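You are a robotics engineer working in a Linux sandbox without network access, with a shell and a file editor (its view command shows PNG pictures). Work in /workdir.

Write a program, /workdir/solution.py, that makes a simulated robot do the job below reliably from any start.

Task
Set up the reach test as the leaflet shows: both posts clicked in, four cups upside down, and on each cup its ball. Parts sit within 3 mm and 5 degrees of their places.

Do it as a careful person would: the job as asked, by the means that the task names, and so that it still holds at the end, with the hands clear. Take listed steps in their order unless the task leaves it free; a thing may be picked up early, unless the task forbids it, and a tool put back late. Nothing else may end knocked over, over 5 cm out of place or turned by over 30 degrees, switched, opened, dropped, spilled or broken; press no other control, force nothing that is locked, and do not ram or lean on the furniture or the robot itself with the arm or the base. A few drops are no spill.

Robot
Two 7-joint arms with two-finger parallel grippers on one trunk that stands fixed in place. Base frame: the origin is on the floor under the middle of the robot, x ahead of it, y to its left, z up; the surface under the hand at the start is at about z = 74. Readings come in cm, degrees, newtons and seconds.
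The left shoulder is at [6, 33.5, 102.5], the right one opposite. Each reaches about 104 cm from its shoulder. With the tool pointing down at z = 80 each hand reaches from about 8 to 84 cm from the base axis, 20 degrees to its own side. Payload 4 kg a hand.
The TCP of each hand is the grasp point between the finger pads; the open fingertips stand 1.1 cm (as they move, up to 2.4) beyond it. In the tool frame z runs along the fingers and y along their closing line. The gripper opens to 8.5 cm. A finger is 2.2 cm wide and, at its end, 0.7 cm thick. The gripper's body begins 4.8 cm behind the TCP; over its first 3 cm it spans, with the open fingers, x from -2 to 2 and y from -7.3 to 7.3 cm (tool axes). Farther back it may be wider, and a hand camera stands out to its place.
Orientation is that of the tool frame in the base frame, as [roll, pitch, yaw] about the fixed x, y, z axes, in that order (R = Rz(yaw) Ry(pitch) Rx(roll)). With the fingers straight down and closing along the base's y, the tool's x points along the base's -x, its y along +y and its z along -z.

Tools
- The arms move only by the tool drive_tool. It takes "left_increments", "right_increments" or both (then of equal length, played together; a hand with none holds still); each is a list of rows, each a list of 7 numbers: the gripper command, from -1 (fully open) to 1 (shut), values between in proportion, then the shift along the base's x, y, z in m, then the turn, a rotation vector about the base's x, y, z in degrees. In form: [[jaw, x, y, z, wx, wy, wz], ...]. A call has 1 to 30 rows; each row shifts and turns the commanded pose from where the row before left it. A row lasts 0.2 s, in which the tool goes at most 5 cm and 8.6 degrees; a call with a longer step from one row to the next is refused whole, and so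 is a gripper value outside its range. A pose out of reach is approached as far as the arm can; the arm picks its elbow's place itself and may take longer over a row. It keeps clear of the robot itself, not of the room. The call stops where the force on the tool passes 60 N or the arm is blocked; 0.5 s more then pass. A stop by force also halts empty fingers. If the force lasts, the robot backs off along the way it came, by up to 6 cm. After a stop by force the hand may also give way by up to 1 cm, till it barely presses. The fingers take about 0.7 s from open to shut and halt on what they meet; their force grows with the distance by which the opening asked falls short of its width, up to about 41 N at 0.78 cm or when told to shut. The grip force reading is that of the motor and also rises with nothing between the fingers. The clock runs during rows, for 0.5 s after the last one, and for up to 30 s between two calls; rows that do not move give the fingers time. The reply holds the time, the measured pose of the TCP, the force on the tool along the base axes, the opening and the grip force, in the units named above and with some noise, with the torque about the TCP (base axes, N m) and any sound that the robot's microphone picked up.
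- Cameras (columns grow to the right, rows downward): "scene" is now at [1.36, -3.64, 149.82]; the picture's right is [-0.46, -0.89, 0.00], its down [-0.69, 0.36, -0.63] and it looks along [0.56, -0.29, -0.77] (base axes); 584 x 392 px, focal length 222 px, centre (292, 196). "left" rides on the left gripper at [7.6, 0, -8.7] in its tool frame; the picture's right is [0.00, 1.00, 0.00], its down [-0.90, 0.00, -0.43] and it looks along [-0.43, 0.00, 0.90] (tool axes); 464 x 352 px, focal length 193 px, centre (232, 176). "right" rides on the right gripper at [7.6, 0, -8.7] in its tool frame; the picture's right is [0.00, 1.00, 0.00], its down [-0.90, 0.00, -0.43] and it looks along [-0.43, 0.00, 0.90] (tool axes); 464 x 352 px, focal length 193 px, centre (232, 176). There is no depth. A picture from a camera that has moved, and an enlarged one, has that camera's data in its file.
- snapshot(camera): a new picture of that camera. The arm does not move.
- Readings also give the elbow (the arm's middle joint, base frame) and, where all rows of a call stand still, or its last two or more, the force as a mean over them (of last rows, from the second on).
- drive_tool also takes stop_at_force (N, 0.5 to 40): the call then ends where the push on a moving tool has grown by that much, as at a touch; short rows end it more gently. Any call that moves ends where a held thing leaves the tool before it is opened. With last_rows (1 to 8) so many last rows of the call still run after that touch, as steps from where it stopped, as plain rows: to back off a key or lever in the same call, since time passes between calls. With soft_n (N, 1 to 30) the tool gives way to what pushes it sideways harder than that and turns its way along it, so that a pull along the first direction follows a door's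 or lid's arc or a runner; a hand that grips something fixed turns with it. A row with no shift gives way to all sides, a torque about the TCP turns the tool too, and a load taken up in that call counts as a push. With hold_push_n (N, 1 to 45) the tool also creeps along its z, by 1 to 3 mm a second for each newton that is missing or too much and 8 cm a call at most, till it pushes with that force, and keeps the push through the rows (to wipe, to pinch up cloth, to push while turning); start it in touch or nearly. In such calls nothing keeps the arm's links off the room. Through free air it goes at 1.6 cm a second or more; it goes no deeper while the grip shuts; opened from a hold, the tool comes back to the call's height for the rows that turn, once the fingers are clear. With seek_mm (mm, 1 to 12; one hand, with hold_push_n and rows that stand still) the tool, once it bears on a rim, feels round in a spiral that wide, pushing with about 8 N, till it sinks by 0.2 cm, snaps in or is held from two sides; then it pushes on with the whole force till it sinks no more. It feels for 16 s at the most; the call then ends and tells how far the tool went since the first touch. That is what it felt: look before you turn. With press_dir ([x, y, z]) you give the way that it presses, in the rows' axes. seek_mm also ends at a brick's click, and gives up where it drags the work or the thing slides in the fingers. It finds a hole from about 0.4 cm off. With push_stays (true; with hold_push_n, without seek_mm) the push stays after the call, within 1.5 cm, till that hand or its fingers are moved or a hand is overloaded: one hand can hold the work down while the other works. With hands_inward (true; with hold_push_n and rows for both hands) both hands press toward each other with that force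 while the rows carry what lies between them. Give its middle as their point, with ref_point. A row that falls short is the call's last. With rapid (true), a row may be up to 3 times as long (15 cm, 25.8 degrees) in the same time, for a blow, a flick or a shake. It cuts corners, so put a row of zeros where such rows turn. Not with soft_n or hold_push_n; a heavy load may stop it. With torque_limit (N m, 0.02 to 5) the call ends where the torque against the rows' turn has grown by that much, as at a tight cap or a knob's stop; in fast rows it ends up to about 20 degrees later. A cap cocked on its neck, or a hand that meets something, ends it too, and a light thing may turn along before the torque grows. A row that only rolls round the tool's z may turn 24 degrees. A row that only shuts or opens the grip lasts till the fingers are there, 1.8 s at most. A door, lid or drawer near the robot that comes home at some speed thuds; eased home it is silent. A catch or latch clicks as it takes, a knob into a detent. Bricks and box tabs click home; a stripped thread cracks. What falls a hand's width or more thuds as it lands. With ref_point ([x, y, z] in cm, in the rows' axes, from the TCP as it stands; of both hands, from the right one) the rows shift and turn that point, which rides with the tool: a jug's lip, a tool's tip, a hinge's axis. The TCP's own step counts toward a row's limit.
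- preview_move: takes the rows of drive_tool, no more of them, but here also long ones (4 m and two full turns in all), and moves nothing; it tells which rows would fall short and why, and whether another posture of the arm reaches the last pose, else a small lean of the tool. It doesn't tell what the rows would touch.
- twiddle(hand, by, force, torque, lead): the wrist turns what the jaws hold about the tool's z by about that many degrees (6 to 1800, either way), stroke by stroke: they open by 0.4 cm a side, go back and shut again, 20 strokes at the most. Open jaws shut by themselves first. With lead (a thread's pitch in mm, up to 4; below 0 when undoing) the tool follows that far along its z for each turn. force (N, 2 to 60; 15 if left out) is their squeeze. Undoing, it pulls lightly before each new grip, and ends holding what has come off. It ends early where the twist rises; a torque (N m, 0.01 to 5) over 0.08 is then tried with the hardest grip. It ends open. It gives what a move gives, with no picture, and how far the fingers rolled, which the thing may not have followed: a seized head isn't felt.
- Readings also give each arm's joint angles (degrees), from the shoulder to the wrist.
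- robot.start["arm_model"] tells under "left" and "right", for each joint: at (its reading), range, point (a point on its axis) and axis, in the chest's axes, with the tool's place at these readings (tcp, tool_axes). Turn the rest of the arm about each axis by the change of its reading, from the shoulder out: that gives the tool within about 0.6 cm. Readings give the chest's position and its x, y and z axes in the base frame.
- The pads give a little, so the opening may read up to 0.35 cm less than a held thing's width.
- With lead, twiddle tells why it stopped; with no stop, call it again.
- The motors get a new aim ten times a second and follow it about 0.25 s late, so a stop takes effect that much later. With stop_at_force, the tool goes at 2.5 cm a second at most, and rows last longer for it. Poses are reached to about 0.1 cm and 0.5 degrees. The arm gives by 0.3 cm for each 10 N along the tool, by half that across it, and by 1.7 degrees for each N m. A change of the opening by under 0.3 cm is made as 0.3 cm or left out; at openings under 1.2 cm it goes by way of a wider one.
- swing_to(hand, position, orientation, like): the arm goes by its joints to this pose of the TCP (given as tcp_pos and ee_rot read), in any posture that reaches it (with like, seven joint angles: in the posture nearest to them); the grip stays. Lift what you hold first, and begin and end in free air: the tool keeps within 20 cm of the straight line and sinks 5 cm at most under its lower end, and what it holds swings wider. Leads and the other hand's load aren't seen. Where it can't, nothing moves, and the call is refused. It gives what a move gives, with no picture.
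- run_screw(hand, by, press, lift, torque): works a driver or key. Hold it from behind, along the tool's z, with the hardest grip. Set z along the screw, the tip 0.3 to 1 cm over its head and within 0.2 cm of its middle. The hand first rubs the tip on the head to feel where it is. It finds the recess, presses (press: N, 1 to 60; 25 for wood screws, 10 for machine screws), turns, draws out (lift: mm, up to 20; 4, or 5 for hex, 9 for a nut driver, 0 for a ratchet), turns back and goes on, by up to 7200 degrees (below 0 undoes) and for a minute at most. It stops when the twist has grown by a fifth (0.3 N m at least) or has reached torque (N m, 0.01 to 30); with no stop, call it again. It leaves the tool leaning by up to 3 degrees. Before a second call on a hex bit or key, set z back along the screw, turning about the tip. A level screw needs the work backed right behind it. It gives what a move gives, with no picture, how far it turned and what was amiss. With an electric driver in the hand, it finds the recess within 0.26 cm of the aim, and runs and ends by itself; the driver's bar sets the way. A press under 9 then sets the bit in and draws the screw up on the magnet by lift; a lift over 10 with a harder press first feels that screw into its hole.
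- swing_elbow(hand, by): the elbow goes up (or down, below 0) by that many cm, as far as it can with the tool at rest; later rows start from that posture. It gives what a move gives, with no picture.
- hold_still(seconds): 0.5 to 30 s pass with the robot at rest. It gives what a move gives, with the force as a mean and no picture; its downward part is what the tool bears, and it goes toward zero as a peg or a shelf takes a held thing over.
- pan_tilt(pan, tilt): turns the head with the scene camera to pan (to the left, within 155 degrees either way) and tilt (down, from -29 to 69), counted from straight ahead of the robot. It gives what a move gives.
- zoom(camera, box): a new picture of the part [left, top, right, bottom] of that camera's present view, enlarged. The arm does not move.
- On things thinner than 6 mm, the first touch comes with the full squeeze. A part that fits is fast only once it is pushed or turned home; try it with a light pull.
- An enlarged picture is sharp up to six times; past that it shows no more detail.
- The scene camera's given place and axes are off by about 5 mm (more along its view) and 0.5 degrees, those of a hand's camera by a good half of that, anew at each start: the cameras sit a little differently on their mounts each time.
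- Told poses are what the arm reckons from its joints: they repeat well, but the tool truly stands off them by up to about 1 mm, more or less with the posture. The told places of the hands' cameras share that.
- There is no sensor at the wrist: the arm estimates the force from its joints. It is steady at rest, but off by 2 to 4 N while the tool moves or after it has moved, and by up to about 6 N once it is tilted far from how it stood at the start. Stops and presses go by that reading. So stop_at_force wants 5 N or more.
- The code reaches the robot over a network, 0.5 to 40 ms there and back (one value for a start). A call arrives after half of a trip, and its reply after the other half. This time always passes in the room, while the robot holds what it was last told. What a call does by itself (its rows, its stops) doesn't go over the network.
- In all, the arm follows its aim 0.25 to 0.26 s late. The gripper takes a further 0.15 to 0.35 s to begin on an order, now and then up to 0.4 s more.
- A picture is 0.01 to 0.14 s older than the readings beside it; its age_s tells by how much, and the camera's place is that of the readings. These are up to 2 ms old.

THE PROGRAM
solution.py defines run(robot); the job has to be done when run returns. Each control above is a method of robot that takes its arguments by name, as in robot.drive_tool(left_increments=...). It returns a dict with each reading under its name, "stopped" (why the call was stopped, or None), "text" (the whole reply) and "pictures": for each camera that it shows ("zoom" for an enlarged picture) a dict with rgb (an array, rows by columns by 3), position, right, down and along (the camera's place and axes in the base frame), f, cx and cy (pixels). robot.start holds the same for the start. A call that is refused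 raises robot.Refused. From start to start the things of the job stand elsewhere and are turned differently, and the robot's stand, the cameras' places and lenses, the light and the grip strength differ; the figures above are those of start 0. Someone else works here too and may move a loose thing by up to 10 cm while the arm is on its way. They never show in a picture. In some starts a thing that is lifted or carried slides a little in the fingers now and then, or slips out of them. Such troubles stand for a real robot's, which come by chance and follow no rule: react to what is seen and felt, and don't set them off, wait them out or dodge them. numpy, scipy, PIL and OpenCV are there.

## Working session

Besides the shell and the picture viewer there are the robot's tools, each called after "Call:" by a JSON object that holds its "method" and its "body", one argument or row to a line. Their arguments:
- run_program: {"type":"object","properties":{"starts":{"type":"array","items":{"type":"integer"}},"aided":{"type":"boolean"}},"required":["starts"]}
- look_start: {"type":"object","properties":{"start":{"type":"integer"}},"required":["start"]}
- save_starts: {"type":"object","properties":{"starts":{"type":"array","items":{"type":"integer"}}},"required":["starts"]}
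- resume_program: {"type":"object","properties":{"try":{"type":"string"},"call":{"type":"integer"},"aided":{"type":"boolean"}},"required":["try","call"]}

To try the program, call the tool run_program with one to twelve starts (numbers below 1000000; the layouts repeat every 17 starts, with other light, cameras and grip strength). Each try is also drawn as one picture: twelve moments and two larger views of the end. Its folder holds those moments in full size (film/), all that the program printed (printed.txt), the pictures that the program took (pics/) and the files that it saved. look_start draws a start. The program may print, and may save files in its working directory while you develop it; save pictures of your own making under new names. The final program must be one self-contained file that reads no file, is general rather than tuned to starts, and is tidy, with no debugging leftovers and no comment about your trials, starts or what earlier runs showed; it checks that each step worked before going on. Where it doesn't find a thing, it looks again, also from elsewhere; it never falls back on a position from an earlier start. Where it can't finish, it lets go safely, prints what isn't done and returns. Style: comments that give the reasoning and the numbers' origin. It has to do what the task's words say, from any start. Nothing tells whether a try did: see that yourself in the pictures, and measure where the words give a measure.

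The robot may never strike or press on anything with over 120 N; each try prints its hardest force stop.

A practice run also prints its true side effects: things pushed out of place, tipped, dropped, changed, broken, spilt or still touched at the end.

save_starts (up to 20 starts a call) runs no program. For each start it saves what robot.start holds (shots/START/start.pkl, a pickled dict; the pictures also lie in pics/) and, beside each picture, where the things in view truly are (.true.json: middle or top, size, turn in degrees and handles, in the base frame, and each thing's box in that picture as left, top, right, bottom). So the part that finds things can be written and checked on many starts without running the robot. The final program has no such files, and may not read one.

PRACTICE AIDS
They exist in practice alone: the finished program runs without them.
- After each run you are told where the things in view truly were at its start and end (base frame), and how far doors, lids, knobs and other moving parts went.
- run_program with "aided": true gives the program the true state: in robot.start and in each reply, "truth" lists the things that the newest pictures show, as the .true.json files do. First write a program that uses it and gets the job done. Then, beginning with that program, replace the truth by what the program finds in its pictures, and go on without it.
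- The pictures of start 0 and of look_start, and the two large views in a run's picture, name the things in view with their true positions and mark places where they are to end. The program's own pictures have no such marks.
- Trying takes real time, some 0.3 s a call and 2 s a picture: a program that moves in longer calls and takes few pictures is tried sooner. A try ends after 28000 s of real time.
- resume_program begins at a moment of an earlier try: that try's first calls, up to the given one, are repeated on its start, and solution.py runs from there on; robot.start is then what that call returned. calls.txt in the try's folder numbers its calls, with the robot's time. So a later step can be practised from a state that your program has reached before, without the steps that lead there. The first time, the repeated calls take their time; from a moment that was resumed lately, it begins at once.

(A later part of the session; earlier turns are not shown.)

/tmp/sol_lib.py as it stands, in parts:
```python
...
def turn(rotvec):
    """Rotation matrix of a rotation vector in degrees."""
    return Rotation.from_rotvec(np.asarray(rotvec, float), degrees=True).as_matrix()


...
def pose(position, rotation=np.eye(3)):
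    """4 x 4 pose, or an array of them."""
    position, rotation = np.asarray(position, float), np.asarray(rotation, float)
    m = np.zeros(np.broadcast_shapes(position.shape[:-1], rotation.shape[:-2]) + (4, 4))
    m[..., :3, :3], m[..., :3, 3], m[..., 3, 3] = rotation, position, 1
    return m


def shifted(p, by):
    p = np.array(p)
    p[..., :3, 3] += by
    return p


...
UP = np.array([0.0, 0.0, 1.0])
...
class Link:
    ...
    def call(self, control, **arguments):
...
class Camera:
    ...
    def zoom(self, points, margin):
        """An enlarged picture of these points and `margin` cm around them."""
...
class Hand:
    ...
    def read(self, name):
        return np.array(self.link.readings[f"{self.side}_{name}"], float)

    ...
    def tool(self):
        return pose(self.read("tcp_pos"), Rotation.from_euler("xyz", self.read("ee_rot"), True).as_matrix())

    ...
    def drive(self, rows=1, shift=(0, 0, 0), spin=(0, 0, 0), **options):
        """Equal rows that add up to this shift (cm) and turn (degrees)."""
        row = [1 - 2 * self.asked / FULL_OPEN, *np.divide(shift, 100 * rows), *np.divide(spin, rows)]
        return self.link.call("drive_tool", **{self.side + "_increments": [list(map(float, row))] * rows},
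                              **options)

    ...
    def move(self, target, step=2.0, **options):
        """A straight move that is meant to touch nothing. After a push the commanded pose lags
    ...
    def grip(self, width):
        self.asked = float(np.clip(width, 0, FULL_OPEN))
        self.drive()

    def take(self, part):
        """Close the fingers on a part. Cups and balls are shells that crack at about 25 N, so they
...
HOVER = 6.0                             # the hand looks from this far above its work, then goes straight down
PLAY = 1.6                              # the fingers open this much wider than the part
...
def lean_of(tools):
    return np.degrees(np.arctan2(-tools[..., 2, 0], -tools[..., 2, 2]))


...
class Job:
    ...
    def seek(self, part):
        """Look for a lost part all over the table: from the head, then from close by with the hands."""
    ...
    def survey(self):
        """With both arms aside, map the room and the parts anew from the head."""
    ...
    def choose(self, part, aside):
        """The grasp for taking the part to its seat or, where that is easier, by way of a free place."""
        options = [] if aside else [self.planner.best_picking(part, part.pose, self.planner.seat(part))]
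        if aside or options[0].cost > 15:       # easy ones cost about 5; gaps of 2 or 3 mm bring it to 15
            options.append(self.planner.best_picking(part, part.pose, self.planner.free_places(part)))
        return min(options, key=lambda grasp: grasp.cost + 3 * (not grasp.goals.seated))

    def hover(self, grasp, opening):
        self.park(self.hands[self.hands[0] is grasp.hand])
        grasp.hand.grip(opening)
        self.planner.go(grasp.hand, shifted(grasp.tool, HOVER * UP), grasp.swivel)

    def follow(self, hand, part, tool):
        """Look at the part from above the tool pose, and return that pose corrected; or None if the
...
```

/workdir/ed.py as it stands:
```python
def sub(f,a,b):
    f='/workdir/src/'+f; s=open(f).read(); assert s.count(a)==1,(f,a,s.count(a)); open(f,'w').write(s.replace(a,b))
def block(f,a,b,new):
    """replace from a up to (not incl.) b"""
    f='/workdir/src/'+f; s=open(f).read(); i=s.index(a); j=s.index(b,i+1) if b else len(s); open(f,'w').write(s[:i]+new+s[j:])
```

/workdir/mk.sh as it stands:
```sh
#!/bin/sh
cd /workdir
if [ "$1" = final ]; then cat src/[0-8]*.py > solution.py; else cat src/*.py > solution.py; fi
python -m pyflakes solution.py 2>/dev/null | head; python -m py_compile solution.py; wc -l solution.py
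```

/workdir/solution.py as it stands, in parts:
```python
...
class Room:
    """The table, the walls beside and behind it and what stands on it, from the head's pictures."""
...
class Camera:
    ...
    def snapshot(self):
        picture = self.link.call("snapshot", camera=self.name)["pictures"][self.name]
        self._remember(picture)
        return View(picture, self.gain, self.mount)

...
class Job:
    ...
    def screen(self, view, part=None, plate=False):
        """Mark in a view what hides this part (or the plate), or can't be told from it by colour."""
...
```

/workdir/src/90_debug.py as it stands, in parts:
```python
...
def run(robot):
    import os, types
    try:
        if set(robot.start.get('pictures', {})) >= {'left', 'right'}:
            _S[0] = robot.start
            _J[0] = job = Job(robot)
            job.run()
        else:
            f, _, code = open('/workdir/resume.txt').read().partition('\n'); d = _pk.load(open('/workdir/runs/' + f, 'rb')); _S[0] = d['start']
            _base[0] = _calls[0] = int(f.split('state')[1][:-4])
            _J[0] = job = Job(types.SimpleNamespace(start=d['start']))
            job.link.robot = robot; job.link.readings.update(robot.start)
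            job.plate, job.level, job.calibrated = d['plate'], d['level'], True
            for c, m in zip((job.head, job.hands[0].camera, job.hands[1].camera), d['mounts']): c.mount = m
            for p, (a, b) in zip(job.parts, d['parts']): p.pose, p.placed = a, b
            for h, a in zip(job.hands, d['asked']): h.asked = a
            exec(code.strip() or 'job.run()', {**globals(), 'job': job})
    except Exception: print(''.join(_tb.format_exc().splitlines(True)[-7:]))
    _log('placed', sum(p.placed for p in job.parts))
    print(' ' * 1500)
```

```bash
cd /workdir; cat runs/034_start7/printed.txt | cut -c1-260 | head -120; cat pk.py sel.py sh.py
```

```text
[154 269s]   fit#1 check_placed black x=[ 0.   -0.    0.   -0.05  0.03  3.32] sup=0.92 vis=1.00
[154 269s]   fit#2 check_placed yellow x=[ 0.    0.01 -0.01  0.08 -0.22 -2.26] sup=1.00 vis=1.00
[154 269s] choose red cup at [31.46  1.37 75.35] tilt 180 seated=False cost 13.7 left [32.44  2.12 76.8 ] roll -143 lean 45 sw 0 (5.5)
[155 277s] way left [32.44  2.12 82.8 ] roll -143 lean 45 sw 0 legs 3 (0.0)
[159 287s]   fit#3 follow pink+red+pale x=[ 0.26  0.44 -0.09 -0.41  0.74 18.43] sup=0.94 vis=1.00
[162 291s]   fit#4 pick pink+red x=[-0.02 -0.07 -0.09  0.01  0.35  0.99] sup=0.97 vis=1.00
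[163 292s] grip 3.78 -> 3.96 F 5.1 (0.0)
[164 293s] grip 3.47 -> 3.93 F 11.0 (0.0)
[165 294s] way left [40.13 -5.87 83.75] roll 28 lean -9 sw 15 legs 2 (0.0)
[166 297s]     swing_to left z 81.73 F [-0.7, -1.4, 0.4] stopped: stopped (left hand): the held thing left the tool; the commanded pose is now the measured one []
Red cup: the left arm's swing was stopped: stopped (left hand): the held thing left the tool; the commanded pose is now the measured one.
[168 301s] way left [ 52.    34.   114.05] roll 60 lean -0 sw 0 legs 2 (0.0)
[172 308s]   fit#5 check_placed black x=[-0.    0.    0.   -0.03  0.03  5.75] sup=0.90 vis=1.00
[172 308s]   fit#6 check_placed yellow x=[ 0.01 -0.01 -0.01 -0.01 -0.16 -0.  ] sup=0.93 vis=1.00
[172 308s] choose red cup at [25.6  -0.06 75.84] tilt 102 seated=True cost 11.5 right [26.06  0.65 76.78] roll 57 lean -42 sw -30 (0.1)
[173 311s] way right [26.06  0.65 82.78] roll 57 lean -42 sw -30 legs 1 (0.0)
[175 314s]   fit#7 follow pink+red x=[-0.02  0.22  0.15  2.32 -1.18  4.08] sup=0.98 vis=1.00
[180 319s]   fit#8 pick pink+red x=[ 0.04  0.02 -0.41 -0.78  0.56  0.1 ] sup=1.00 vis=1.00
[181 320s] grip 3.63 -> 3.93 F 7.3 (0.0)
[182 320s] grip 3.32 -> 3.83 F 16.4 (0.0)
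[183 322s] way right [51.76 -2.89 85.12] roll -15 lean 57 sw -15 legs 3 (0.0)
[184 324s]     swing_to right z 82.03 F [1.6, -1.2, -0.4] stopped: stopped (right hand): the held thing left the tool; the commanded pose is now the measured one []
Red cup: the right arm's swing was stopped: stopped (right hand): the held thing left the tool; the commanded pose is now the measured one.
[186 328s] way right [ 52.   -34.   114.05] roll -60 lean -0 sw 0 legs 1 (0.0)
[189 331s]   fit#9 check_placed black x=[-0.    0.   -0.    0.03 -0.01  4.58] sup=0.92 vis=1.00
[189 331s]   fit#10 check_placed yellow x=[ 0.    0.   -0.    0.07 -0.   -1.37] sup=0.99 vis=1.00
[189 331s] choose red cup at [43.77 -3.05 75.84] tilt 102 seated=True cost 11.5 left [43.06 -3.49 76.77] roll -148 lean -42 sw 30 (0.1)
[190 334s] way left [43.06 -3.49 82.77] roll -148 lean -42 sw 30 legs 4 (0.0)
[195 350s]   fit#11 follow pink+red x=[ 0.21  0.15 -0.03  0.32 -0.15 -4.95] sup=1.00 vis=1.00
[198 354s]   fit#12 pick pink+red x=[ 0.06  0.01  0.1  -0.03  0.08  0.23] sup=1.00 vis=1.00
[199 355s] grip 3.63 -> 3.96 F 7.7 (0.0)
[200 356s] grip 3.32 -> 3.89 F 16.6 (0.0)
[201 357s] way left [52.67 -2.11 85.06] roll -90 lean 60 sw 0 legs 4 (0.1)
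[203 363s]     swing_to left z 84.31 F [0.0, -1.5, -1.0] stopped: stopped (left hand): the held thing left the tool; the commanded pose is now the measured one []
Red cup: the left arm's swing was stopped: stopped (left hand): the held thing left the tool; the commanded pose is now the measured one.
[205 367s] way left [ 52.    34.   114.05] roll 60 lean -0 sw 0 legs 4 (0.0)
[211 380s]   fit#13 check_placed black x=[ 0.   -0.   -0.   -0.01  0.01  4.89] sup=0.90 vis=1.00
[211 380s]   fit#14 check_placed yellow x=[-0.    0.   -0.    0.02 -0.12 -2.48] sup=1.00 vis=1.00
[211 380s] survey missing ['red cup'] (1.2)
[219 380s] way right [ 65.92 -10.    99.83] roll -0 lean 15 sw -15 legs 1 (0.0)
[221 384s] way right [36.06 -8.94 99.83] roll -15 lean 15 sw -30 legs 1 (0.0)
[223 388s] way right [ 65.92 -36.    99.83] roll -0 lean 15 sw 45 legs 4 (0.0)
[228 402s] way right [ 42.73 -36.   100.01] roll -0 lean -0 sw 30 legs 1 (0.0)
[230 404s] way right [ 52.   -34.   114.05] roll -60 lean -0 sw 0 legs 5 (0.0)
[235 422s] way left [65.92 16.   99.83] roll -0 lean 15 sw 30 legs 1 (0.0)
[237 425s] way left [35.92 16.   99.83] roll -0 lean 15 sw 45 legs 1 (0.0)
[239 428s] way left [65.92 42.   99.83] roll -0 lean 15 sw -30 legs 4 (0.0)
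[244 443s] way left [35.92 42.   99.83] roll -0 lean 15 sw 45 legs 4 (0.0)
Red cup: it is nowhere to be seen.
[249 461s] way left [ 52.    34.   114.05] roll 60 lean -0 sw 0 legs 2 (0.0)
[253 468s]   fit#15 check_placed black x=[ 0.    0.    0.   -0.03  0.01  0.74] sup=0.90 vis=1.00
[253 468s]   fit#16 check_placed yellow x=[ 0.    0.   -0.    0.12 -0.05 -3.23] sup=1.00 vis=1.00
[253 468s] survey missing ['red cup'] (1.2)
[261 468s] way right [ 65.92 -10.    99.83] roll -0 lean 15 sw -15 legs 1 (0.0)
[263 472s] way right [36.06 -8.94 99.83] roll -15 lean 15 sw -30 legs 1 (0.0)
[265 476s] way right [ 65.92 -36.    99.83] roll -0 lean 15 sw 45 legs 4 (0.0)
[270 490s] way right [ 42.73 -36.   100.01] roll -0 lean -0 sw 30 legs 1 (0.0)
[272 492s] way right [ 52.   -34.   114.05] roll -60 lean -0 sw 0 legs 5 (0.0)
[277 510s] way left [65.92 16.   99.83] roll -0 lean 15 sw 30 legs 1 (0.0)
[279 512s] way left [35.92 16.   99.83] roll -0 lean 15 sw 45 legs 1 (0.0)
[281 516s] way left [65.92 42.   99.83] roll -0 lean 15 sw -30 legs 4 (0.0)
[286 531s] way left [35.92 42.   99.83] roll -0 lean 15 sw 45 legs 4 (0.0)
Red cup: it is nowhere to be seen.
[291 549s] way left [ 52.    34.   114.05] roll 60 lean -0 sw 0 legs 2 (0.0)
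[295 555s]   fit#17 check_placed black x=[-0.    0.    0.   -0.02  0.02  0.48] sup=0.92 vis=1.00
[295 555s]   fit#18 check_placed yellow x=[ 0.   -0.   -0.    0.05 -0.06  1.23] sup=0.90 vis=1.00
[295 555s] survey missing ['red cup'] (1.2)
[303 555s] way right [ 65.92 -10.    99.83] roll -0 lean 15 sw -15 legs 1 (0.0)
[305 559s] way right [36.06 -8.94 99.83] roll -15 lean 15 sw -30 legs 1 (0.0)
[307 563s] way right [ 65.92 -36.    99.83] roll -0 lean 15 sw 45 legs 4 (0.0)
[312 577s] way right [ 42.73 -36.   100.01] roll -0 lean -0 sw 30 legs 1 (0.0)
[314 580s] way right [ 52.   -34.   114.05] roll -60 lean -0 sw 0 legs 5 (0.0)
[319 597s] way left [65.92 16.   99.83] roll -0 lean 15 sw 30 legs 1 (0.0)
[321 600s] way left [35.92 16.   99.83] roll -0 lean 15 sw 45 legs 1 (0.0)
[323 603s] way left [65.92 42.   99.83] roll -0 lean 15 sw -30 legs 4 (0.0)
[328 618s] way left [35.92 42.   99.83] roll -0 lean 15 sw 45 legs 4 (0.0)
Red cup: it is nowhere to be seen.
[333 636s] way left [ 52.    34.   114.05] roll 60 lean -0 sw 0 legs 2 (0.0)
[337 643s]   fit#19 check_placed black x=[-0.    0.    0.    0.05 -0.02  0.65] sup=0.92 vis=1.00
[337 643s]   fit#20 check_placed yellow x=[ 0.01 -0.01 -0.01 -0.08 -0.09 -3.21] sup=1.00 vis=1.00
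[337 643s] survey missing ['red cup'] (1.2)
[345 643s] way right [ 65.92 -10.    99.83] roll -0 lean 15 sw -15 legs 1 (0.0)
[347 647s] way right [36.06 -8.94 99.83] roll -15 lean 15 sw -30 legs 1 (0.0)
[349 651s] way right [ 65.92 -36.    99.83] roll -0 lean 15 sw 45 legs 4 (0.0)
[354 665s] way right [ 42.73 -36.   100.01] roll -0 lean -0 sw 30 legs 1 (0.0)
[356 667s] way right [ 52.   -34.   114.05] roll -60 lean -0 sw 0 legs 5 (0.0)
[361 685s] way left [65.92 16.   99.83] roll -0 lean 15 sw 30 legs 1 (0.0)
[363 687s] way left [35.92 16.   99.83] roll -0 lean 15 sw 45 legs 1 (0.0)
[365 691s] way left [65.92 42.   99.83] roll -0 lean 15 sw -30 legs 4 (0.0)
[370 706s] way left [35.92 42.   99.83] roll -0 lean 15 sw 45 legs 4 (0.0)
Red cup: it is nowhere to be seen.
[375 724s] way left [ 52.    34.   114.05] roll 60 lean -0 sw 0 legs 2 (0.0)
[379 730s]   fit#21 check_placed black x=[-0.   -0.    0.    0.03  0.02  1.89] sup=0.92 vis=1.00
[379 730s]   fit#22 check_placed yellow x=[ 0.    0.01 -0.    0.01 -0.02 -0.92] sup=1.00 vis=1.00
[379 730s] survey missing ['red cup'] (1.2)
[387 730s] way right [ 65.92 -10.    99.83] roll -0 lean 15 sw -15 legs 1 (0.0)
[389 734s] way right [36.06 -8.94 99.83] roll -15 lean 15 sw -30 legs 1 (0.0)
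[391 738s] way right [ 65.92 -36.    99.83] roll -0 lean 15 sw 45 legs 4 (0.0)
[396 752s] way right [ 42.73 -36.   100.01] roll -0 lean -0 sw 30 legs 1 (0.0)
[398 754s] way right [ 52.   -34.   114.05] roll -60 lean -0 sw 0 legs 5 (0.0)
[403 772s] way left [65.92 16.   99.83] roll -0 lean 15 sw 30 legs 1 (0.0)
[405 775s] way left [35.92 16.   99.83] roll -0 lean 15 sw 45 legs 1 (0.0)
[407 778s] way left [65.92 42.   99.83] roll -0 lean 15 sw -30 legs 4 (0.0)
[412 793s] way left [35.92 42.   99.83] roll -0 lean 15 sw 45 legs 4 (0.0)
Red cup: it is nowhere to be seen.
[417 811s] way left [ 52.    34.   114.05] roll 60 lean -0 sw 0 legs 2 (0.0)
[421 818s]   fit#23 check_placed black x=[ 0.    0.    0.   -0.06  0.01  3.31] sup=0.90 vis=1.00
[421 818s]   fit#24 check_placed yellow x=[-0.   -0.   -0.    0.04 -0.04 -0.92] sup=0.99 vis=1.00
[421 818s] survey missing ['red cup'] (1.1)
[429 818s] way right [ 65.92 -10.    99.83] roll -0 lean 15 sw -15 legs 1 (0.0)
[431 822s] way right [36.06 -8.94 99.83] roll -15 lean 15 sw -30 legs 1 (0.0)
[433 826s] way right [ 65.92 -36.    99.83] roll -0 lean 15 sw 45 legs 4 (0.0)
[438 840s] way right [ 42.73 -36.   100.01] roll -0 lean -0 sw 30 legs 1 (0.0)
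[440 842s] way right [ 52.   -34.   114.05] roll -60 lean -0 sw 0 legs 5 (0.0)
[445 860s] way left [65.92 16.   99.83] roll -0 lean 15 sw 30 legs 1 (0.0)
[447 862s] way left [35.92 16.   99.83] roll -0 lean 15 sw 45 legs 1 (0.0)
[449 866s] way left [65.92 42.   99.83] roll -0 lean 15 sw -30 legs 4 (0.0)
[454 881s] way left [35.92 42.   99.83] roll -0 lean 15 sw 45 legs 4 (0.0)
Red cup: it is nowhere to be seen.
[459 899s] way left [ 52.    34.   114.05] roll 60 lean -0 sw 0 legs 2 (0.0)
import sys,glob
from dev import *
# usage: pk.py ncols scale run:n,n,n ...
ims=[];labs=[]
for a in sys.argv[3:]:
    r,ns=a.split(':')
    for n in ns.split(','):
        f=glob.glob(f'runs/{r}/f{int(n):03d}_*.jpg')[0]; im=np.array(Image.open(f).convert('RGB')); s=float(sys.argv[2])*464/im.shape[1]
        ims.append(cv2.resize(im,None,fx=s,fy=s,interpolation=cv2.INTER_AREA)); labs.append(r.split('start')[-1]+':'+os.path.basename(f)[1:-4])
sheet(ims,int(sys.argv[1]),labels=labs)
import sys,glob,re
from dev import *
# usage: sel.py runglob regex max_per_run ncols scale  -> sheet of fit overlays whose log line matches
ims=[];labs=[]
for run in sorted(glob.glob('runs/'+sys.argv[1])):
    L=[l for l in open(run+'/printed.txt') if 'fit#' in l and re.search(sys.argv[2],l)][:int(sys.argv[3])]
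    for l in L:
        n=int(re.search(r'fit#(\d+)',l)[1]); f=glob.glob(f'{run}/f{n:03d}_*.jpg')[0]
        im=np.array(Image.open(f).convert('RGB')); s=float(sys.argv[5])*464/im.shape[1]
        ims.append(cv2.resize(im,None,fx=s,fy=s,interpolation=cv2.INTER_AREA)); labs.append(run.split('start')[1]+':'+os.path.basename(f)[1:-4]+' '+re.search(r'sup=(\S+)',l)[1])
sheet(ims,int(sys.argv[4]),labels=labs)
import sys,glob
from dev import *
# usage: sh.py run ncols scale patterns...
run=glob.glob('runs/'+sys.argv[1])[0]; n=int(sys.argv[2]); sc=float(sys.argv[3])
fs=[f for p in sys.argv[4:] for f in sorted(glob.glob(f'{run}/{p}')) if not f.endswith('json')]
sheet([cv2.resize(np.array(Image.open(f).convert('RGB')),None,fx=sc,fy=sc,interpolation=cv2.INTER_AREA) for f in fs],n,labels=[os.path.basename(f)[:-4] for f in fs])
```

```bash
cd /workdir; cat > resume.txt <<'EOF'
034_start7/state189.pkl
h=job.hands[0]; R=job.link.robot; h.asked=5.8
def tr():
    r=R.zoom(camera='left',box=[60,50,404,350])
    c=[t for t in r['truth'] if 'cup' in t['name']]
    if not c: return None
    t=min(c,key=lambda t:np.linalg.norm(np.array(t['centre'])-h.tool[:3,3]))
    return np.round((np.array(t['centre'])-h.tool[:3,3])@h.tool[:3,:3],2), t.get('tilt')
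def st(m,r=None): print(m,f"{job.link.readings['time_s']:.1f}",np.round(h.tool[:3,3],1),round(lean_of(h.tool)),h.opening,h.read('grip_force'),tr(),'LEFT' if r and r['stopped'] else '')
st('start')
h.grip(3.63); st('g1')
h.grip(3.32); st('g2')
for k in range(6):
    r=h.drive(1,(0,0,1)); st('up',r)
for k in range(4):
    r=job.link.call('hold_still',seconds=2); st('hold',r)
ax=h.tool[:3,1]; sg=1 if lean_of(pose(h.tool[:3,3],turn(ax*5)@h.tool[:3,:3]))>lean_of(h.tool) else -1
for k in range(9):
    r=h.drive(5,(-0.5,0,0.3),sg*ax*10); st('turn',r)
    if r['stopped']: break
EOF
./mk.sh
```

```text
1646 solution.py
```

Call:
{"method": "resume_program", "body": {
  "try": "034_start7",
  "call": 198,
  "aided": true
}}

```text
start 7: the program ran to its end; ended at 386 s after 43 calls; force stops 0; side effects: none; picture: runs/036_start7/film.png
truly, at the start (base frame, cm): target cup middle [40.2, 3.6, 76.2], turned 91.0 degrees; target ball middle [53.8, -24.1, 76.0], turned -7.0 degrees; target cup middle [68.1, 10.7, 76.2], turned 95.0 degrees; target ball middle [37.5, -30.4, 76.0], turned 56.0 degrees; target cup middle [59.4, 10.7, 76.2], turned 77.0 degrees; target ball middle [52.5, -38.8, 76.0], turned -86.0 degrees; target cup middle [46.0, 11.6, 76.2], turned 112.0 degrees; target ball middle [69.3, -41.0, 76.0], turned -128.0 degrees; short post middle [64.8, -6.1, 76.6], turned -34.0 degrees; tall post middle [69.8, -20.4, 75.9], turned 77.0 degrees; gripper finger middle [49.1, 28.9, 75.8], turned -90.0 degrees; gripper finger middle [53.9, 28.9, 75.8], turned -90.0 degrees; finger stand middle [51.5, 29.5, 74.7], turned -90.0 degrees; joint pin middle [49.0, 38.5, 74.8], turned -90.0 degrees; ball holder middle [59.0, -30.5, 74.5],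 turned -90.0 degrees; joint pin middle [49.0, 43.5, 74.8], turned -90.0 degrees
truly, at the end (base frame, cm): target cup middle [28.0, 3.6, 76.0], turned 6.0 degrees; target ball middle [53.8, -24.1, 76.0], turned -7.0 degrees; target cup middle [59.4, -8.5, 81.8], turned 13.0 degrees; target ball middle [37.5, -30.4, 76.0], turned 56.0 degrees; target cup middle [59.4, 10.7, 76.2], turned 77.0 degrees; target ball middle [52.5, -38.8, 76.0], turned -86.0 degrees; target cup middle [59.4, -18.9, 85.2], turned -175.0 degrees; target ball middle [69.3, -41.0, 76.0], turned -128.0 degrees; short post middle [59.4, -8.4, 77.8], turned -90.0 degrees; tall post middle [59.4, -18.8, 79.5], turned 91.0 degrees; ball holder middle [59.0, -30.5, 74.5], turned -90.0 degrees; gripper finger middle [49.1, 28.9, 75.8], turned -90.0 degrees; finger stand middle [51.5, 29.5, 74.7], turned -90.0 degrees; gripper finger middle [53.9, 28.9, 75.8], turned -90.0 degrees; gripper palm middle [68.5, 27.6, 76.3], turned -90.0 degrees; joint pin middle [49.0, 38.5, 74.8], turned -90.0 degrees
ray([ 8.33, 12.01,  8.84]), 180) 
hold 367.2 [43.2 -3.2 82.8] -42 3.33 0.0 (array([ 8.33, 12.01,  8.84]), 180) 
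hold 369.7 [43.2 -3.2 82.8] -42 3.33 0.0 (array([ 8.33, 12.01,  8.84]), 180) 
hold 372.2 [43.2 -3.2 82.8] -42 3.33 0.1 (array([ 8.33, 12.01,  8.84]), 180) 
turn 373.8 [42.7 -3.3 83. ] -32 3.33 0.0 (array([ 9.96, 12.21,  7.78]), 180) 
turn 375.3 [42.3 -3.4 83.4] -22 3.33 0.2 (array([-11.68, -12.62,   3.23]), 78) 
turn 376.8 [41.7 -3.2 83.7] -12 3.33 0.0 (array([-10.61, -12.22,   5.65]), 78) 
turn 378.3 [41.2 -3.3 84. ] -2 3.33 0.0 (array([ -9.01, -12.15,   7.6 ]), 78) 
turn 379.9 [40.7 -3.3 84.3] 7 3.33 0.1 (array([ -7.14, -11.83,   9.35]), 78) 
turn 381.4 [40.3 -3.2 84.6] 17 3.33 0.0 (array([ -4.91, -11.64,  10.58]), 78) 
turn 382.9 [39.7 -3.2 84.8] 28 3.33 0.1 (array([ -2.5 , -11.37,  11.23]), 78) 
turn 384.4 [39.3 -3.2 85.2] 37 3.33 0.0 (array([  0.03, -11.16,  11.58]), 78) 
turn 385.9 [38.7 -3.2 85.5] 47 3.33 0.0 (array([  2.55, -10.92,  11.22]), 78) 
[210 386s] placed 4
```

```bash
cd /workdir; grep -v '^\s*$' runs/036_start7/printed.txt | cut -c1-200 | head -16; python sh.py 036_start7 4 0.55 'pics/*zoom*.png' >/dev/null; ls runs/036_start7/pics | head -50 | tr '\n' ' '
```

```text
start 355.4 [43.2 -3.2 76.7] -42 5.84 0.0 (array([ -8.25, -12.96,  -6.51]), 78) 
[190 357s] grip 3.63 -> 3.63 F 0.0 (0.0)
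g1 356.6 [43.2 -3.2 76.8] -42 3.63 0.0 (array([ -8.32, -12.95,  -6.43]), 78) 
[191 358s] grip 3.32 -> 3.33 F 0.0 (0.0)
g2 357.8 [43.2 -3.2 76.8] -42 3.33 0.0 (array([ -8.33, -12.94,  -6.43]), 78) 
up 358.6 [43.2 -3.2 77.7] -42 3.33 0.0 (array([ -8.91, -12.95,  -5.77]), 78) 
up 359.3 [43.2 -3.2 78.8] -42 3.33 0.0 (array([ -9.62, -12.94,  -5.  ]), 78) 
up 360.0 [43.2 -3.2 79.8] -42 3.33 0.0 (array([-10.29, -12.96,  -4.23]), 78) 
up 360.7 [43.2 -3.3 80.8] -42 3.33 0.1 (array([ 9.65, 11.99,  7.35]), 180) 
up 361.4 [43.2 -3.3 81.7] -42 3.33 0.0 (array([ 9.01, 11.99,  8.07]), 180) 
up 362.2 [43.2 -3.3 82.8] -42 3.33 0.1 (array([ 8.33, 11.99,  8.88]), 180) 
hold 364.7 [43.2 -3.2 82.8] -42 3.33 0.0 (array([ 8.33, 12.01,  8.84]), 180) 
hold 367.2 [43.2 -3.2 82.8] -42 3.33 0.0 (array([ 8.33, 12.01,  8.84]), 180) 
hold 369.7 [43.2 -3.2 82.8] -42 3.33 0.0 (array([ 8.33, 12.01,  8.84]), 180) 
hold 372.2 [43.2 -3.2 82.8] -42 3.33 0.1 (array([ 8.33, 12.01,  8.84]), 180) 
turn 373.8 [42.7 -3.3 83. ] -32 3.33 0.0 (array([ 9.96, 12.21,  7.78]), 180) 
236_zoom.json 236_zoom.png 237_zoom.json 237_zoom.png 239_zoom.json 239_zoom.png 242_zoom.json 242_zoom.png 244_zoom.json 244_zoom.png 246_zoom.json 246_zoom.png 248_zoom.json 248_zoom.png 250_zoom.json 250_zoom.png 252_zoom.json 252_zoom.png 254_zoom.json 254_zoom.png 256_zoom.json 256_zoom.png 258_zoom.json 258_zoom.png 260_zoom.json 260_zoom.png 262_zoom.json 262_zoom.png 264_zoom.json 264_zoom.png 266_zoom.json 266_zoom.png 269_zoom.json 269_zoom.png 271_zoom.json 271_zoom.png 273_zoom.json 273_zoom.png 275_zoom.json 275_zoom.png 277_zoom.json 277_zoom.png 279_zoom.json 279_zoom.png 281_zoom.json 281_zoom.png 
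```

```bash
cd /workdir; for r in 023_start{1,2,3,4,5,6} 025_start{7,8,9,10,11,12}; do echo "== $r"; grep -E "measure_held|left the tool|choose|pick " runs/$r/printed.txt | awk '/ pick /{f=1; next} /choose/{next} /left the tool/{ if ($0 ~ /^\[/) print "   LOST", $1,$2,$3; f=0; next} f{print; f=0}' | sed -E 's/ +/ /g; s/fit#[0-9]+ measure_held//' | cut -c1-110 | head -12; done
```

```text
== 023_start1
[43 88s]  blue x=[ 0.19 -0.05 -0.15 -0.23 -0.9 0.09] sup=0.96 vis=0.86
[68 136s]  blue x=[-0.06 0.06 0.18 -0.21 -0.21 -0.43] sup=1.00 vis=0.92
[109 224s]  blue x=[ 0.18 -0.02 -0.08 -0.14 -0.01 -0.16] sup=1.00 vis=0.64
[135 269s]  yellow x=[ 0.02 -0.22 0.03 0.29 3.21 -0.51] sup=0.90 vis=0.78
[163 324s]  black x=[ 0.03 0.02 0.04 0.62 1.2 -0.27] sup=0.82 vis=0.75
[185 362s]  red x=[ 0.1 -0.04 -0.12 -0.63 2.38 0.77] sup=0.91 vis=0.73
[205 388s]  purple x=[ 0. 0.04 -0.02 0.11 -0.42 -0.98] sup=0.89 vis=0.74
[226 421s]  blue x=[-0.02 -0.22 0.05 -0.09 1.07 -0.35] sup=0.97 vis=0.69
[249 460s]  pink x=[-0. -0.08 0.08 -0.26 0.59 0.26] sup=0.84 vis=0.71
== 023_start2
[47 91s]  blue x=[-0.03 -0.1 0.06 1.56 -2.24 1.65] sup=1.00 vis=0.92
[75 143s]  blue x=[-0.02 -0.13 -0.07 -0.21 -0.05 0.66] sup=0.99 vis=0.51
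[105 198s]  yellow x=[-0.12 -0.15 0.13 -0.05 5.25 -0.26] sup=0.87 vis=0.82
[145 260s]  yellow x=[-0.02 -0.14 0.1 1.19 0.98 0.35] sup=0.79 vis=0.69
[169 306s]  black x=[ 0.02 -0.13 0.21 -0. -1.39 -0.32] sup=0.81 vis=0.78
[199 364s]  black x=[ 0.01 -0.13 0.12 0.03 0.49 -0.37] sup=0.84 vis=0.76
[222 405s]  red x=[-0.09 -0.16 0.03 0.35 3.54 -0.44] sup=0.87 vis=0.75
[247 457s]  purple x=[ 0.37 -0.03 0.41 1.58 4.44 -0.75] sup=0.86 vis=0.78
[291 529s]  purple x=[-0.16 -0.06 0.07 0.53 -2.57 0.47] sup=0.90 vis=0.74
[312 558s]  blue x=[-0.02 -0.11 0.06 0.02 1.8 -0.08] sup=0.99 vis=0.67
[331 584s]  pink x=[-0.08 -0.01 0.09 0.11 1.3 0.05] sup=0.86 vis=0.70
== 023_start3
[42 88s]  blue x=[ 0.14 -0.2 -0.18 -0.38 -1.03 -0.71] sup=0.95 vis=0.85
[66 137s]  blue x=[-0.03 0.09 0.08 0.19 -0.31 -0.57] sup=1.00 vis=0.92
[90 176s]  blue x=[-0.01 0.04 0.02 0.43 0.29 0.74] sup=1.00 vis=0.83
[116 220s]  yellow x=[ 0.03 -0.02 -0.04 -0.69 1.11 -0.08] sup=0.94 vis=0.74
[143 274s]  black x=[ 0.16 0.1 -0.02 -0.06 0.99 0.56] sup=0.92 vis=0.74
[167 306s]  red x=[ 0.1 -0.14 -0.05 -0.57 2.84 -0.56] sup=0.94 vis=0.76
[195 361s]  purple x=[ 0.01 0.08 0. -1.25 0.89 0.17] sup=1.00 vis=0.75
[217 394s]  blue x=[-0.24 -0.09 0.11 0.27 0.75 0.1 ] sup=1.00 vis=0.72
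[239 428s]  pink x=[-0.04 0.06 0.09 0.01 -0.25 0.26] sup=0.87 vis=0.69
== 023_start4
[39 77s]  blue x=[ 0.12 -0.15 -0.01 -0.73 -0.73 -0.07] sup=0.94 vis=0.87
[67 137s]  blue x=[0.01 0.14 0.03 0.61 0.23 1.02] sup=1.00 vis=0.91
[93 181s]  blue x=[-0.04 -0.07 -0. -0.36 0.33 -0.33] sup=1.00 vis=0.69
[122 236s]  yellow x=[-0.09 -0.1 0.11 0.31 3.31 0.58] sup=1.00 vis=0.76
[149 278s]  black x=[-0. 0.14 0.06 -0.12 -1.29 -0.28] sup=0.85 vis=0.75
[200 343s]  black x=[-0.12 0.01 0.18 -0.38 -0.34 0.08] sup=0.78 vis=0.76
[242 387s]  red x=[-0.04 -0.02 -0.02 0.04 0.23 0.19] sup=0.86 vis=0.64
[271 443s]  purple x=[-0.03 -0.06 0.04 -0.22 2.54 -0.56] sup=0.92 vis=0.74
[294 469s]  blue x=[-0.04 0.04 0.07 0.22 -0.13 0.05] sup=1.00 vis=0.72
[315 499s]  pink x=[-0.02 -0.25 0.13 0.47 0.55 -0.07] sup=0.97 vis=0.53
[342 554s]  pink x=[-0.07 0.07 0.03 0.07 -0.69 -0.09] sup=0.91 vis=0.70
[388 628s]  white x=[ 0.01 -0.02 0.06 0.11 0.84 -0.05] sup=0.51 vis=0.71
== 023_start5
[39 74s]  blue x=[ 0.06 0.04 -0.04 -0.12 -1.12 -0.11] sup=0.94 vis=0.86
[58 111s]  blue x=[ 0.02 -0.14 -0.08 -0.19 -0.97 1.24] sup=0.96 vis=0.86
[82 160s]  blue x=[-0.06 0.06 0.04 0.3 -0.34 -0.27] sup=1.00 vis=0.92
[109 210s]  blue x=[ 0.07 0.01 -0.03 -0.75 0.28 -0.32] sup=1.00 vis=0.59
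[137 260s]  yellow x=[-0.03 0.02 0.08 -0.28 2.3 -0.63] sup=0.79 vis=0.76
[163 310s]  black x=[ 0.06 0.03 -0.03 -0.14 -0.46 0.06] sup=0.92 vis=0.75
[183 339s]  red x=[ 0.04 0.04 -0.09 0.84 6.19 -0.43] sup=0.92 vis=0.74
[211 392s]  purple x=[-0.06 0.1 0.01 -0.38 0.76 0.65] sup=0.89 vis=0.76
[237 432s]  blue x=[ 0.13 0.04 -0.01 0.34 -0.69 -0.62] sup=1.00 vis=0.47
[266 489s]  pink x=[ 0.16 0. 0.01 0.05 -0.1 0.02] sup=0.88 vis=0.68
== 023_start6
[41 82s]  blue x=[ 0.14 0.1 -0.2 -0.61 -1.39 -0.44] sup=0.94 vis=0.86
[65 134s]  blue x=[-0.01 0.14 0.1 0.69 -0.41 -0.68] sup=0.93 vis=0.92
[96 198s]  blue x=[ 0.04 -0.01 -0.05 0.31 0.34 0.59] sup=0.96 vis=0.84
[120 240s]  yellow x=[-0.16 0.08 0.12 -0.32 5.84 -0.75] sup=0.96 vis=0.79
[148 289s]  black x=[-0.02 0.07 -0. -0.06 -0.25 -1.19] sup=0.85 vis=0.75
[190 356s]  black x=[-0.02 0.11 0.06 0.05 -1.7 0.6 ] sup=0.83 vis=0.75
[226 417s]  black x=[ 0.01 0.05 0.11 -0.04 -1.74 0.04] sup=0.75 vis=0.77
[249 459s]  red x=[ 0.02 0.13 -0.01 -0.49 3.65 -0.58] sup=0.95 vis=0.69
[282 519s]  purple x=[-0.04 0.12 0.02 -0.66 1.55 1.38] sup=0.94 vis=0.76
[307 564s]  blue x=[ 0.13 0.14 0.02 0.15 0.57 -0.45] sup=1.00 vis=0.69
 LOST [323 586s] drive_tool
[344 627s]  pink x=[ 0.03 0.05 0.04 0.09 -0.1 0.32] sup=0.88 vis=0.68
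== 025_start7
[45 84s]  blue x=[ 0.15 0.05 0.03 -2.96 -1.52 -3.79 0. ] sup=1.00 vis=0.89
[71 120s]  blue x=[-0.06 0.06 -0.02 -0. 0.32 -0.43 0. ] sup=1.00 vis=0.57
[99 167s]  yellow x=[ 0.08 -0.03 0.01 -0.74 0.58 -1.03 0.11] sup=1.00 vis=0.74
[124 215s]  black x=[ 0.04 0.07 0.36 1.47 0.83 -1.46 0.14] sup=0.99 vis=0.77
 LOST [145 254s] swing_to
== 025_start8
[45 97s]  blue x=[ 0.16 0.05 0.06 -0.22 0.34 -0.07 0. ] sup=1.00 vis=0.90
[69 132s]  blue x=[-0.02 -0.03 0.02 0.61 0.41 0.54 0. ] sup=1.00 vis=0.84
 LOST [95 175s] swing_to
== 025_start9
[38 78s]  blue x=[ 0.37 0.04 0.7 1.84 -30.51 1.05 0. ] sup=0.71 vis=0.93
[59 125s]  blue x=[ 0.03 0.02 -0.04 -0.7 -0.6 -0.28 0. ] sup=0.94 vis=0.87
[87 178s]  blue x=[-0.01 0.09 0.1 0.59 -0.5 -0.35 0. ] sup=0.97 vis=0.85
[114 226s]  blue x=[ 0.03 0.08 -0.04 -0.6 0.37 -0.88 0. ] sup=1.00 vis=0.81
 LOST [141 278s] swing_to
== 025_start10
[45 95s]  blue x=[ 0. 0.14 0.09 0.93 -0.42 -0.4 0. ] sup=1.00 vis=0.92
[68 132s]  blue x=[ 0.05 0.05 -0.05 0.15 0.33 0.85 0. ] sup=1.00 vis=0.84
 LOST [91 171s] drive_tool
== 025_start11
[42 86s]  blue x=[ 0.05 0.12 0.1 -0.03 -0.58 -0.43 0. ] sup=0.97 vis=0.87
[60 122s]  blue x=[ 0.09 0.09 -0.16 -1.28 -1.26 -0.37 0. ] sup=0.93 vis=0.85
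[78 158s]  blue x=[ 0.05 0.07 -0.11 -0.94 -1.2 -0.28 0. ] sup=0.92 vis=0.85
[101 208s]  blue x=[ 0.13 0.09 0.01 -3.26 -2.12 -2.87 0. ] sup=1.00 vis=0.88
[127 255s]  blue x=[ 0.09 -0.06 -0.05 -0.36 0.51 -0.75 0. ] sup=1.00 vis=0.56
 LOST [150 301s] swing_to
[197 384s]  yellow x=[-0.39 0.02 0.28 0.31 -0.96 -1.26 0.18] sup=1.00 vis=0.76
 LOST [219 425s] swing_to
== 025_start12
[44 92s]  blue x=[-0.03 0.03 0.09 -0.08 4.2 1.2 0. ] sup=0.93 vis=0.67
 LOST [64 128s] swing_to
 LOST [82 171s] drive_tool
[105 231s]  blue x=[-0.1 -0.12 0.06 0.34 -0.26 0.56 0. ] sup=0.93 vis=0.79
```

```bash
cd /workdir; tail -3 runs/036_start7/calls.txt; ls runs/036_start7 | head; cat > resume.txt <<'EOF'
034_start7/state189.pkl
R=job.link.robot; job.hands[0].asked=3.32
job.survey(); part=job.parts[4]
if part.pose is None: job.seek(part)
g=job.choose(part,False); h=g.hand
def tr():
    r=R.zoom(camera=h.side,box=[60,50,404,350])
    c=[t for t in r['truth'] if 'cup' in t['name']]
    if not c: return None
    t=min(c,key=lambda t:np.linalg.norm(np.array(t['centre'])-h.tool[:3,3]))
    return np.round((np.array(t['centre'])-h.tool[:3,3])@h.tool[:3,:3],2), t.get('tilt')
def st(m,r=None): print(m,f"{job.link.readings['time_s']:.1f}",np.round(h.tool[:3,3],1),round(lean_of(h.tool)),h.opening,h.read('grip_force'),tr(),'LEFT' if r and r['stopped'] else '')
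job.hover(g,part.shape.width+PLAY); tool=job.follow(h,part,g.tool)
h.move(shifted(tool,HOVER*UP)); h.move(tool,stop_at_force=8)
st('start'); h.take(part); st('taken')
for k in range(3):
    r=h.drive(1,(0,0,1.5)); st('up',r)
for k in range(2):
    r=job.link.call('hold_still',seconds=2); st('hold',r)
ax=h.tool[:3,1]; sg=1 if lean_of(pose(h.tool[:3,3],turn(ax*5)@h.tool[:3,:3]))>lean_of(h.tool) else -1
for k in range(6):
    r=h.drive(3,(0.5,0,0.3),sg*ax*15); st('turn',r)
    if r['stopped']: break
EOF
```

```text
239 384.4 s zoom
240 385.9 s drive_tool
241 385.9 s zoom
calls.txt
film
film.png
pics
printed.txt
solution.py
```

```bash
cd /workdir; for r in 023_start{2,5} 025_start{7,8,9,10,11,12}; do echo "== $r"; grep -E " grip |left the tool;|choose" runs/$r/printed.txt | grep '^\[' | sed -E 's/ +/ /g; s/stopped: stopped.*//; s/seated=/s=/; s/ \([0-9.]+\)$//' | cut -c1-135 | head -14; done; diff <(sed -n '/def pick/,/def measure_held/p' runs/023_start1/solution.py) <(sed -n '/def pick/,/def measure_held/p' runs/025_start7/solution.py)
```

```text
== 023_start2
[40 79s] grip 0.00 -> 5.35 F 44.4
[67 127s] grip 0.00 -> 5.33 F 44.2
[92 174s] grip 5.50 -> 5.57 F 0.1
[101 193s] grip 3.50 -> 3.67 F 8.6
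[141 254s] grip 3.50 -> 3.77 F 11.8
[164 297s] grip 3.50 -> 3.77 F 11.8
[194 355s] grip 3.50 -> 3.77 F 11.6
[218 401s] grip 3.50 -> 3.77 F 12.5
[239 440s] grip 3.50 -> 3.77 F 14.6
[285 518s] grip 3.50 -> 3.77 F 15.2
[307 551s] grip 3.35 -> 3.53 F 6.3
[327 579s] grip 3.35 -> 3.55 F 6.1
== 023_start5
[34 66s] grip 0.00 -> 5.35 F 32.0
[55 108s] grip 0.00 -> 5.35 F 31.4
[75 148s] grip 0.00 -> 5.35 F 31.8
[101 193s] grip 0.00 -> 5.35 F 31.6
[132 255s] grip 3.50 -> 3.81 F 7.1
[142 264s] grip 5.50 -> 5.57 F 0.1
[157 297s] grip 3.50 -> 3.81 F 7.2
[167 314s] grip 5.50 -> 5.57 F 0.0
[172 320s] grip 5.50 -> 5.57 F 0.0
[179 335s] grip 3.50 -> 3.75 F 9.2
[204 376s] grip 3.50 -> 3.81 F 8.4
[228 415s] grip 3.35 -> 3.61 F 5.1
[258 473s] grip 3.35 -> 3.61 F 5.0
== 025_start7
[39 75s] grip 0.00 -> 5.35 F 27.5
[67 115s] grip 0.00 -> 5.35 F 27.3
[91 148s] grip 3.50 -> 3.76 F 5.7
[118 205s] grip 3.50 -> 3.8 F 7.6
[143 253s] grip 3.50 -> 3.8 F 9.0
[145 254s] swing_to left z 84.2 F [-1.2, 0.0, 0.6] 
== 025_start8
[29 60s] grip 6.98 -> 7.04 F 0.0
[39 80s] grip 0.00 -> 5.36 F 38.3
[65 129s] grip 0.00 -> 5.36 F 38.8
[93 172s] grip 3.50 -> 3.77 F 7.2
[95 175s] swing_to left z 86.77 F [-1.3, -2.8, 0.6] 
== 025_start9
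[28 59s] grip 6.98 -> 7.06 F 0.1
[34 70s] grip 0.00 -> 5.34 F 39.3
[55 118s] grip 0.00 -> 5.34 F 39.4
[78 164s] grip 0.00 -> 5.34 F 39.6
[109 221s] grip 0.00 -> 5.3 F 39.8
[139 274s] grip 3.50 -> 3.67 F 7.3
[141 278s] swing_to left z 93.37 F [1.0, -2.8, -0.3] 
== 025_start10
[40 85s] grip 0.00 -> 5.41 F 40.2
[64 128s] grip 0.00 -> 5.37 F 40.7
[90 170s] grip 3.50 -> 3.67 F 7.0
[91 171s] drive_tool left z 84.68 F [1.0, -0.5, -0.3] 
== 025_start11
[29 63s] grip 6.98 -> 7.06 F 0.1
[37 75s] grip 0.00 -> 5.36 F 32.3
[45 91s] grip 6.98 -> 7.06 F 0.1
[57 120s] grip 0.00 -> 5.36 F 32.6
[75 156s] grip 0.00 -> 5.36 F 32.4
[86 176s] grip 6.98 -> 7.06 F 0.0
[95 196s] grip 0.00 -> 5.36 F 33.0
[123 250s] grip 0.00 -> 5.33 F 32.8
[148 296s] grip 3.50 -> 3.71 F 11.4
[150 301s] swing_to left z 85.4 F [0.3, 0.0, -1.0] 
[190 370s] grip 3.50 -> 3.89 F 16.5
[216 418s] grip 3.50 -> 3.74 F 13.3
[219 425s] swing_to left z 103.53 F [-1.8, 0.1, -1.0] 
== 025_start12
[36 76s] grip 0.00 -> 5.37 F 25.6
[62 125s] grip 0.00 -> 5.37 F 25.2
[64 128s] swing_to left z 87.66 F [-2.2, -0.6, 2.7] 
[65 129s] grip 3.60 -> 3.61 F 0.1
[81 170s] grip 0.00 -> 5.37 F 25.8
[82 171s] drive_tool right z 83.54 F [-0.8, 0.2, 1.0] 
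[83 172s] grip 1.60 -> 1.61 F 0.1
[99 213s] grip 0.00 -> 5.37 F 26.1
[167 323s] grip 6.98 -> 7.04 F 0.1
[178 339s] grip 6.98 -> 7.04 F 0.1
[189 355s] grip 6.98 -> 7.04 F 0.1
[202 373s] grip 6.98 -> 7.04 F 0.1
```

Call:
{"method": "resume_program", "body": {
  "try": "036_start7",
  "call": 241,
  "aided": true
}}

```text
start 7: the program ran to its end; ended at 386 s after 0 calls; force stops 0; side effects: none; picture: runs/037_start7/film.png
truly, at the start (base frame, cm): target cup middle [40.2, 3.6, 76.2], turned 91.0 degrees; target ball middle [53.8, -24.1, 76.0], turned -7.0 degrees; target cup middle [68.1, 10.7, 76.2], turned 95.0 degrees; target ball middle [37.5, -30.4, 76.0], turned 56.0 degrees; target cup middle [59.4, 10.7, 76.2], turned 77.0 degrees; target ball middle [52.5, -38.8, 76.0], turned -86.0 degrees; target cup middle [46.0, 11.6, 76.2], turned 112.0 degrees; target ball middle [69.3, -41.0, 76.0], turned -128.0 degrees; short post middle [64.8, -6.1, 76.6], turned -34.0 degrees; tall post middle [69.8, -20.4, 75.9], turned 77.0 degrees; gripper finger middle [49.1, 28.9, 75.8], turned -90.0 degrees; gripper finger middle [53.9, 28.9, 75.8], turned -90.0 degrees; finger stand middle [51.5, 29.5, 74.7], turned -90.0 degrees; joint pin middle [49.0, 38.5, 74.8], turned -90.0 degrees; ball holder middle [59.0, -30.5, 74.5], turned -90.0 degrees; joint pin middle [49.0, 43.5, 74.8], turned -90.0 degrees
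truly, at the end (base frame, cm): target cup middle [28.0, 3.6, 76.0], turned 6.0 degrees; target ball middle [53.8, -24.1, 76.0], turned -7.0 degrees; target cup middle [59.4, -8.5, 81.8], turned 13.0 degrees; target ball middle [37.5, -30.4, 76.0], turned 56.0 degrees; target cup middle [59.4, 10.7, 76.2], turned 77.0 degrees; target ball middle [52.5, -38.8, 76.0], turned -86.0 degrees; target cup middle [59.4, -18.9, 85.2], turned -175.0 degrees; target ball middle [69.3, -41.0, 76.0], turned -128.0 degrees; short post middle [59.4, -8.4, 77.8], turned -90.0 degrees; tall post middle [59.4, -18.8, 79.5], turned 91.0 degrees; ball holder middle [59.0, -30.5, 74.5], turned -90.0 degrees; gripper finger middle [49.1, 28.9, 75.8], turned -90.0 degrees; finger stand middle [51.5, 29.5, 74.7], turned -90.0 degrees; gripper finger middle [53.9, 28.9, 75.8], turned -90.0 degrees; gripper palm middle [68.5, 27.6, 76.3], turned -90.0 degrees; joint pin middle [49.0, 38.5, 74.8], turned -90.0 degrees
  File "solution.py", line 937, in gaps
    distance = np.minimum(self.distance(points, (without, hand.part)),
                          ~~~~~~~~~~~~~^^^^^^^^^^^^^^^^^^^^^^^^^^^^^^
  File "solution.py", line 923, in distance
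    distance = self.room.distance(points)
               ^^^^^^^^^^^^^^^^^^
AttributeError: 'NoneType' object has no attribute 'distance'

[189 386s] placed 4
```

```bash
cd /workdir; python - <<'EOF'
from ed import *
sub('src/90_debug.py',"            exec(code.strip()","            job.planner.room = Room([job.screen(job.head.snapshot())], job.level, job.plate) if code.strip() else None\n            exec(code.strip()")
EOF
./mk.sh; diff runs/023_start1/solution.py runs/025_start7/solution.py | grep -n -i -E "grasp|cup|squeeze|fingertip|depth|lean" | cut -c1-200 | head -50
```

```text
1646 solution.py
2:<     width: between the pads; squeeze: how much less than that the fingers are asked for; solids:
12:<     def __init__(self, kind, foot, width, squeeze, solids, bulk, rests, twins, seat=0.0):
16:<         self.width, self.squeeze = width, squeeze
18:>         self.width, self.squeeze, self.give = grip
24:< CUP = Shape("cup", 3.2, 3.9, 0.4, [lathe([(2.25, 0.15), (1.63, 4.28), (1.49, 4.5)])],
26:> CUP = Shape("cup", 3.2, (3.9, 0.4, 0.025),
61:>     # Sheen hides the colour at the rims of cups and balls; only the blue parts are matt.Traceback (most recent call last):
  File "<stdin>", line 2, in <module>
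  File "/workdir/ed.py", line 2, in sub
    f='/workdir/src/'+f; s=open(f).read(); assert s.count(a)==1,(f,a,s.count(a)); open(f,'w').write(s.replace(a,b))
                           ~~~~^^^
FileNotFoundError: [Errno 2] No such file or directory: '/workdir/src/src/90_debug.py'
```

Call:
{"method": "resume_program", "body": {
  "try": "036_start7",
  "call": 241,
  "aided": true
}}

```text
start 7: the program ran to its end; ended at 386 s after 0 calls; force stops 0; side effects: none; picture: runs/038_start7/film.png
truly, at the start (base frame, cm): target cup middle [40.2, 3.6, 76.2], turned 91.0 degrees; target ball middle [53.8, -24.1, 76.0], turned -7.0 degrees; target cup middle [68.1, 10.7, 76.2], turned 95.0 degrees; target ball middle [37.5, -30.4, 76.0], turned 56.0 degrees; target cup middle [59.4, 10.7, 76.2], turned 77.0 degrees; target ball middle [52.5, -38.8, 76.0], turned -86.0 degrees; target cup middle [46.0, 11.6, 76.2], turned 112.0 degrees; target ball middle [69.3, -41.0, 76.0], turned -128.0 degrees; short post middle [64.8, -6.1, 76.6], turned -34.0 degrees; tall post middle [69.8, -20.4, 75.9], turned 77.0 degrees; gripper finger middle [49.1, 28.9, 75.8], turned -90.0 degrees; gripper finger middle [53.9, 28.9, 75.8], turned -90.0 degrees; finger stand middle [51.5, 29.5, 74.7], turned -90.0 degrees; joint pin middle [49.0, 38.5, 74.8], turned -90.0 degrees; ball holder middle [59.0, -30.5, 74.5], turned -90.0 degrees; joint pin middle [49.0, 43.5, 74.8], turned -90.0 degrees
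truly, at the end (base frame, cm): target cup middle [28.0, 3.6, 76.0], turned 6.0 degrees; target ball middle [53.8, -24.1, 76.0], turned -7.0 degrees; target cup middle [59.4, -8.5, 81.8], turned 13.0 degrees; target ball middle [37.5, -30.4, 76.0], turned 56.0 degrees; target cup middle [59.4, 10.7, 76.2], turned 77.0 degrees; target ball middle [52.5, -38.8, 76.0], turned -86.0 degrees; target cup middle [59.4, -18.9, 85.2], turned -175.0 degrees; target ball middle [69.3, -41.0, 76.0], turned -128.0 degrees; short post middle [59.4, -8.4, 77.8], turned -90.0 degrees; tall post middle [59.4, -18.8, 79.5], turned 91.0 degrees; ball holder middle [59.0, -30.5, 74.5], turned -90.0 degrees; gripper finger middle [49.1, 28.9, 75.8], turned -90.0 degrees; finger stand middle [51.5, 29.5, 74.7], turned -90.0 degrees; gripper finger middle [53.9, 28.9, 75.8], turned -90.0 degrees; gripper palm middle [68.5, 27.6, 76.3], turned -90.0 degrees; joint pin middle [49.0, 38.5, 74.8], turned -90.0 degrees
  File "solution.py", line 937, in gaps
    distance = np.minimum(self.distance(points, (without, hand.part)),
                          ~~~~~~~~~~~~~^^^^^^^^^^^^^^^^^^^^^^^^^^^^^^
  File "solution.py", line 923, in distance
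    distance = self.room.distance(points)
               ^^^^^^^^^^^^^^^^^^
AttributeError: 'NoneType' object has no attribute 'distance'

[189 386s] placed 4
```

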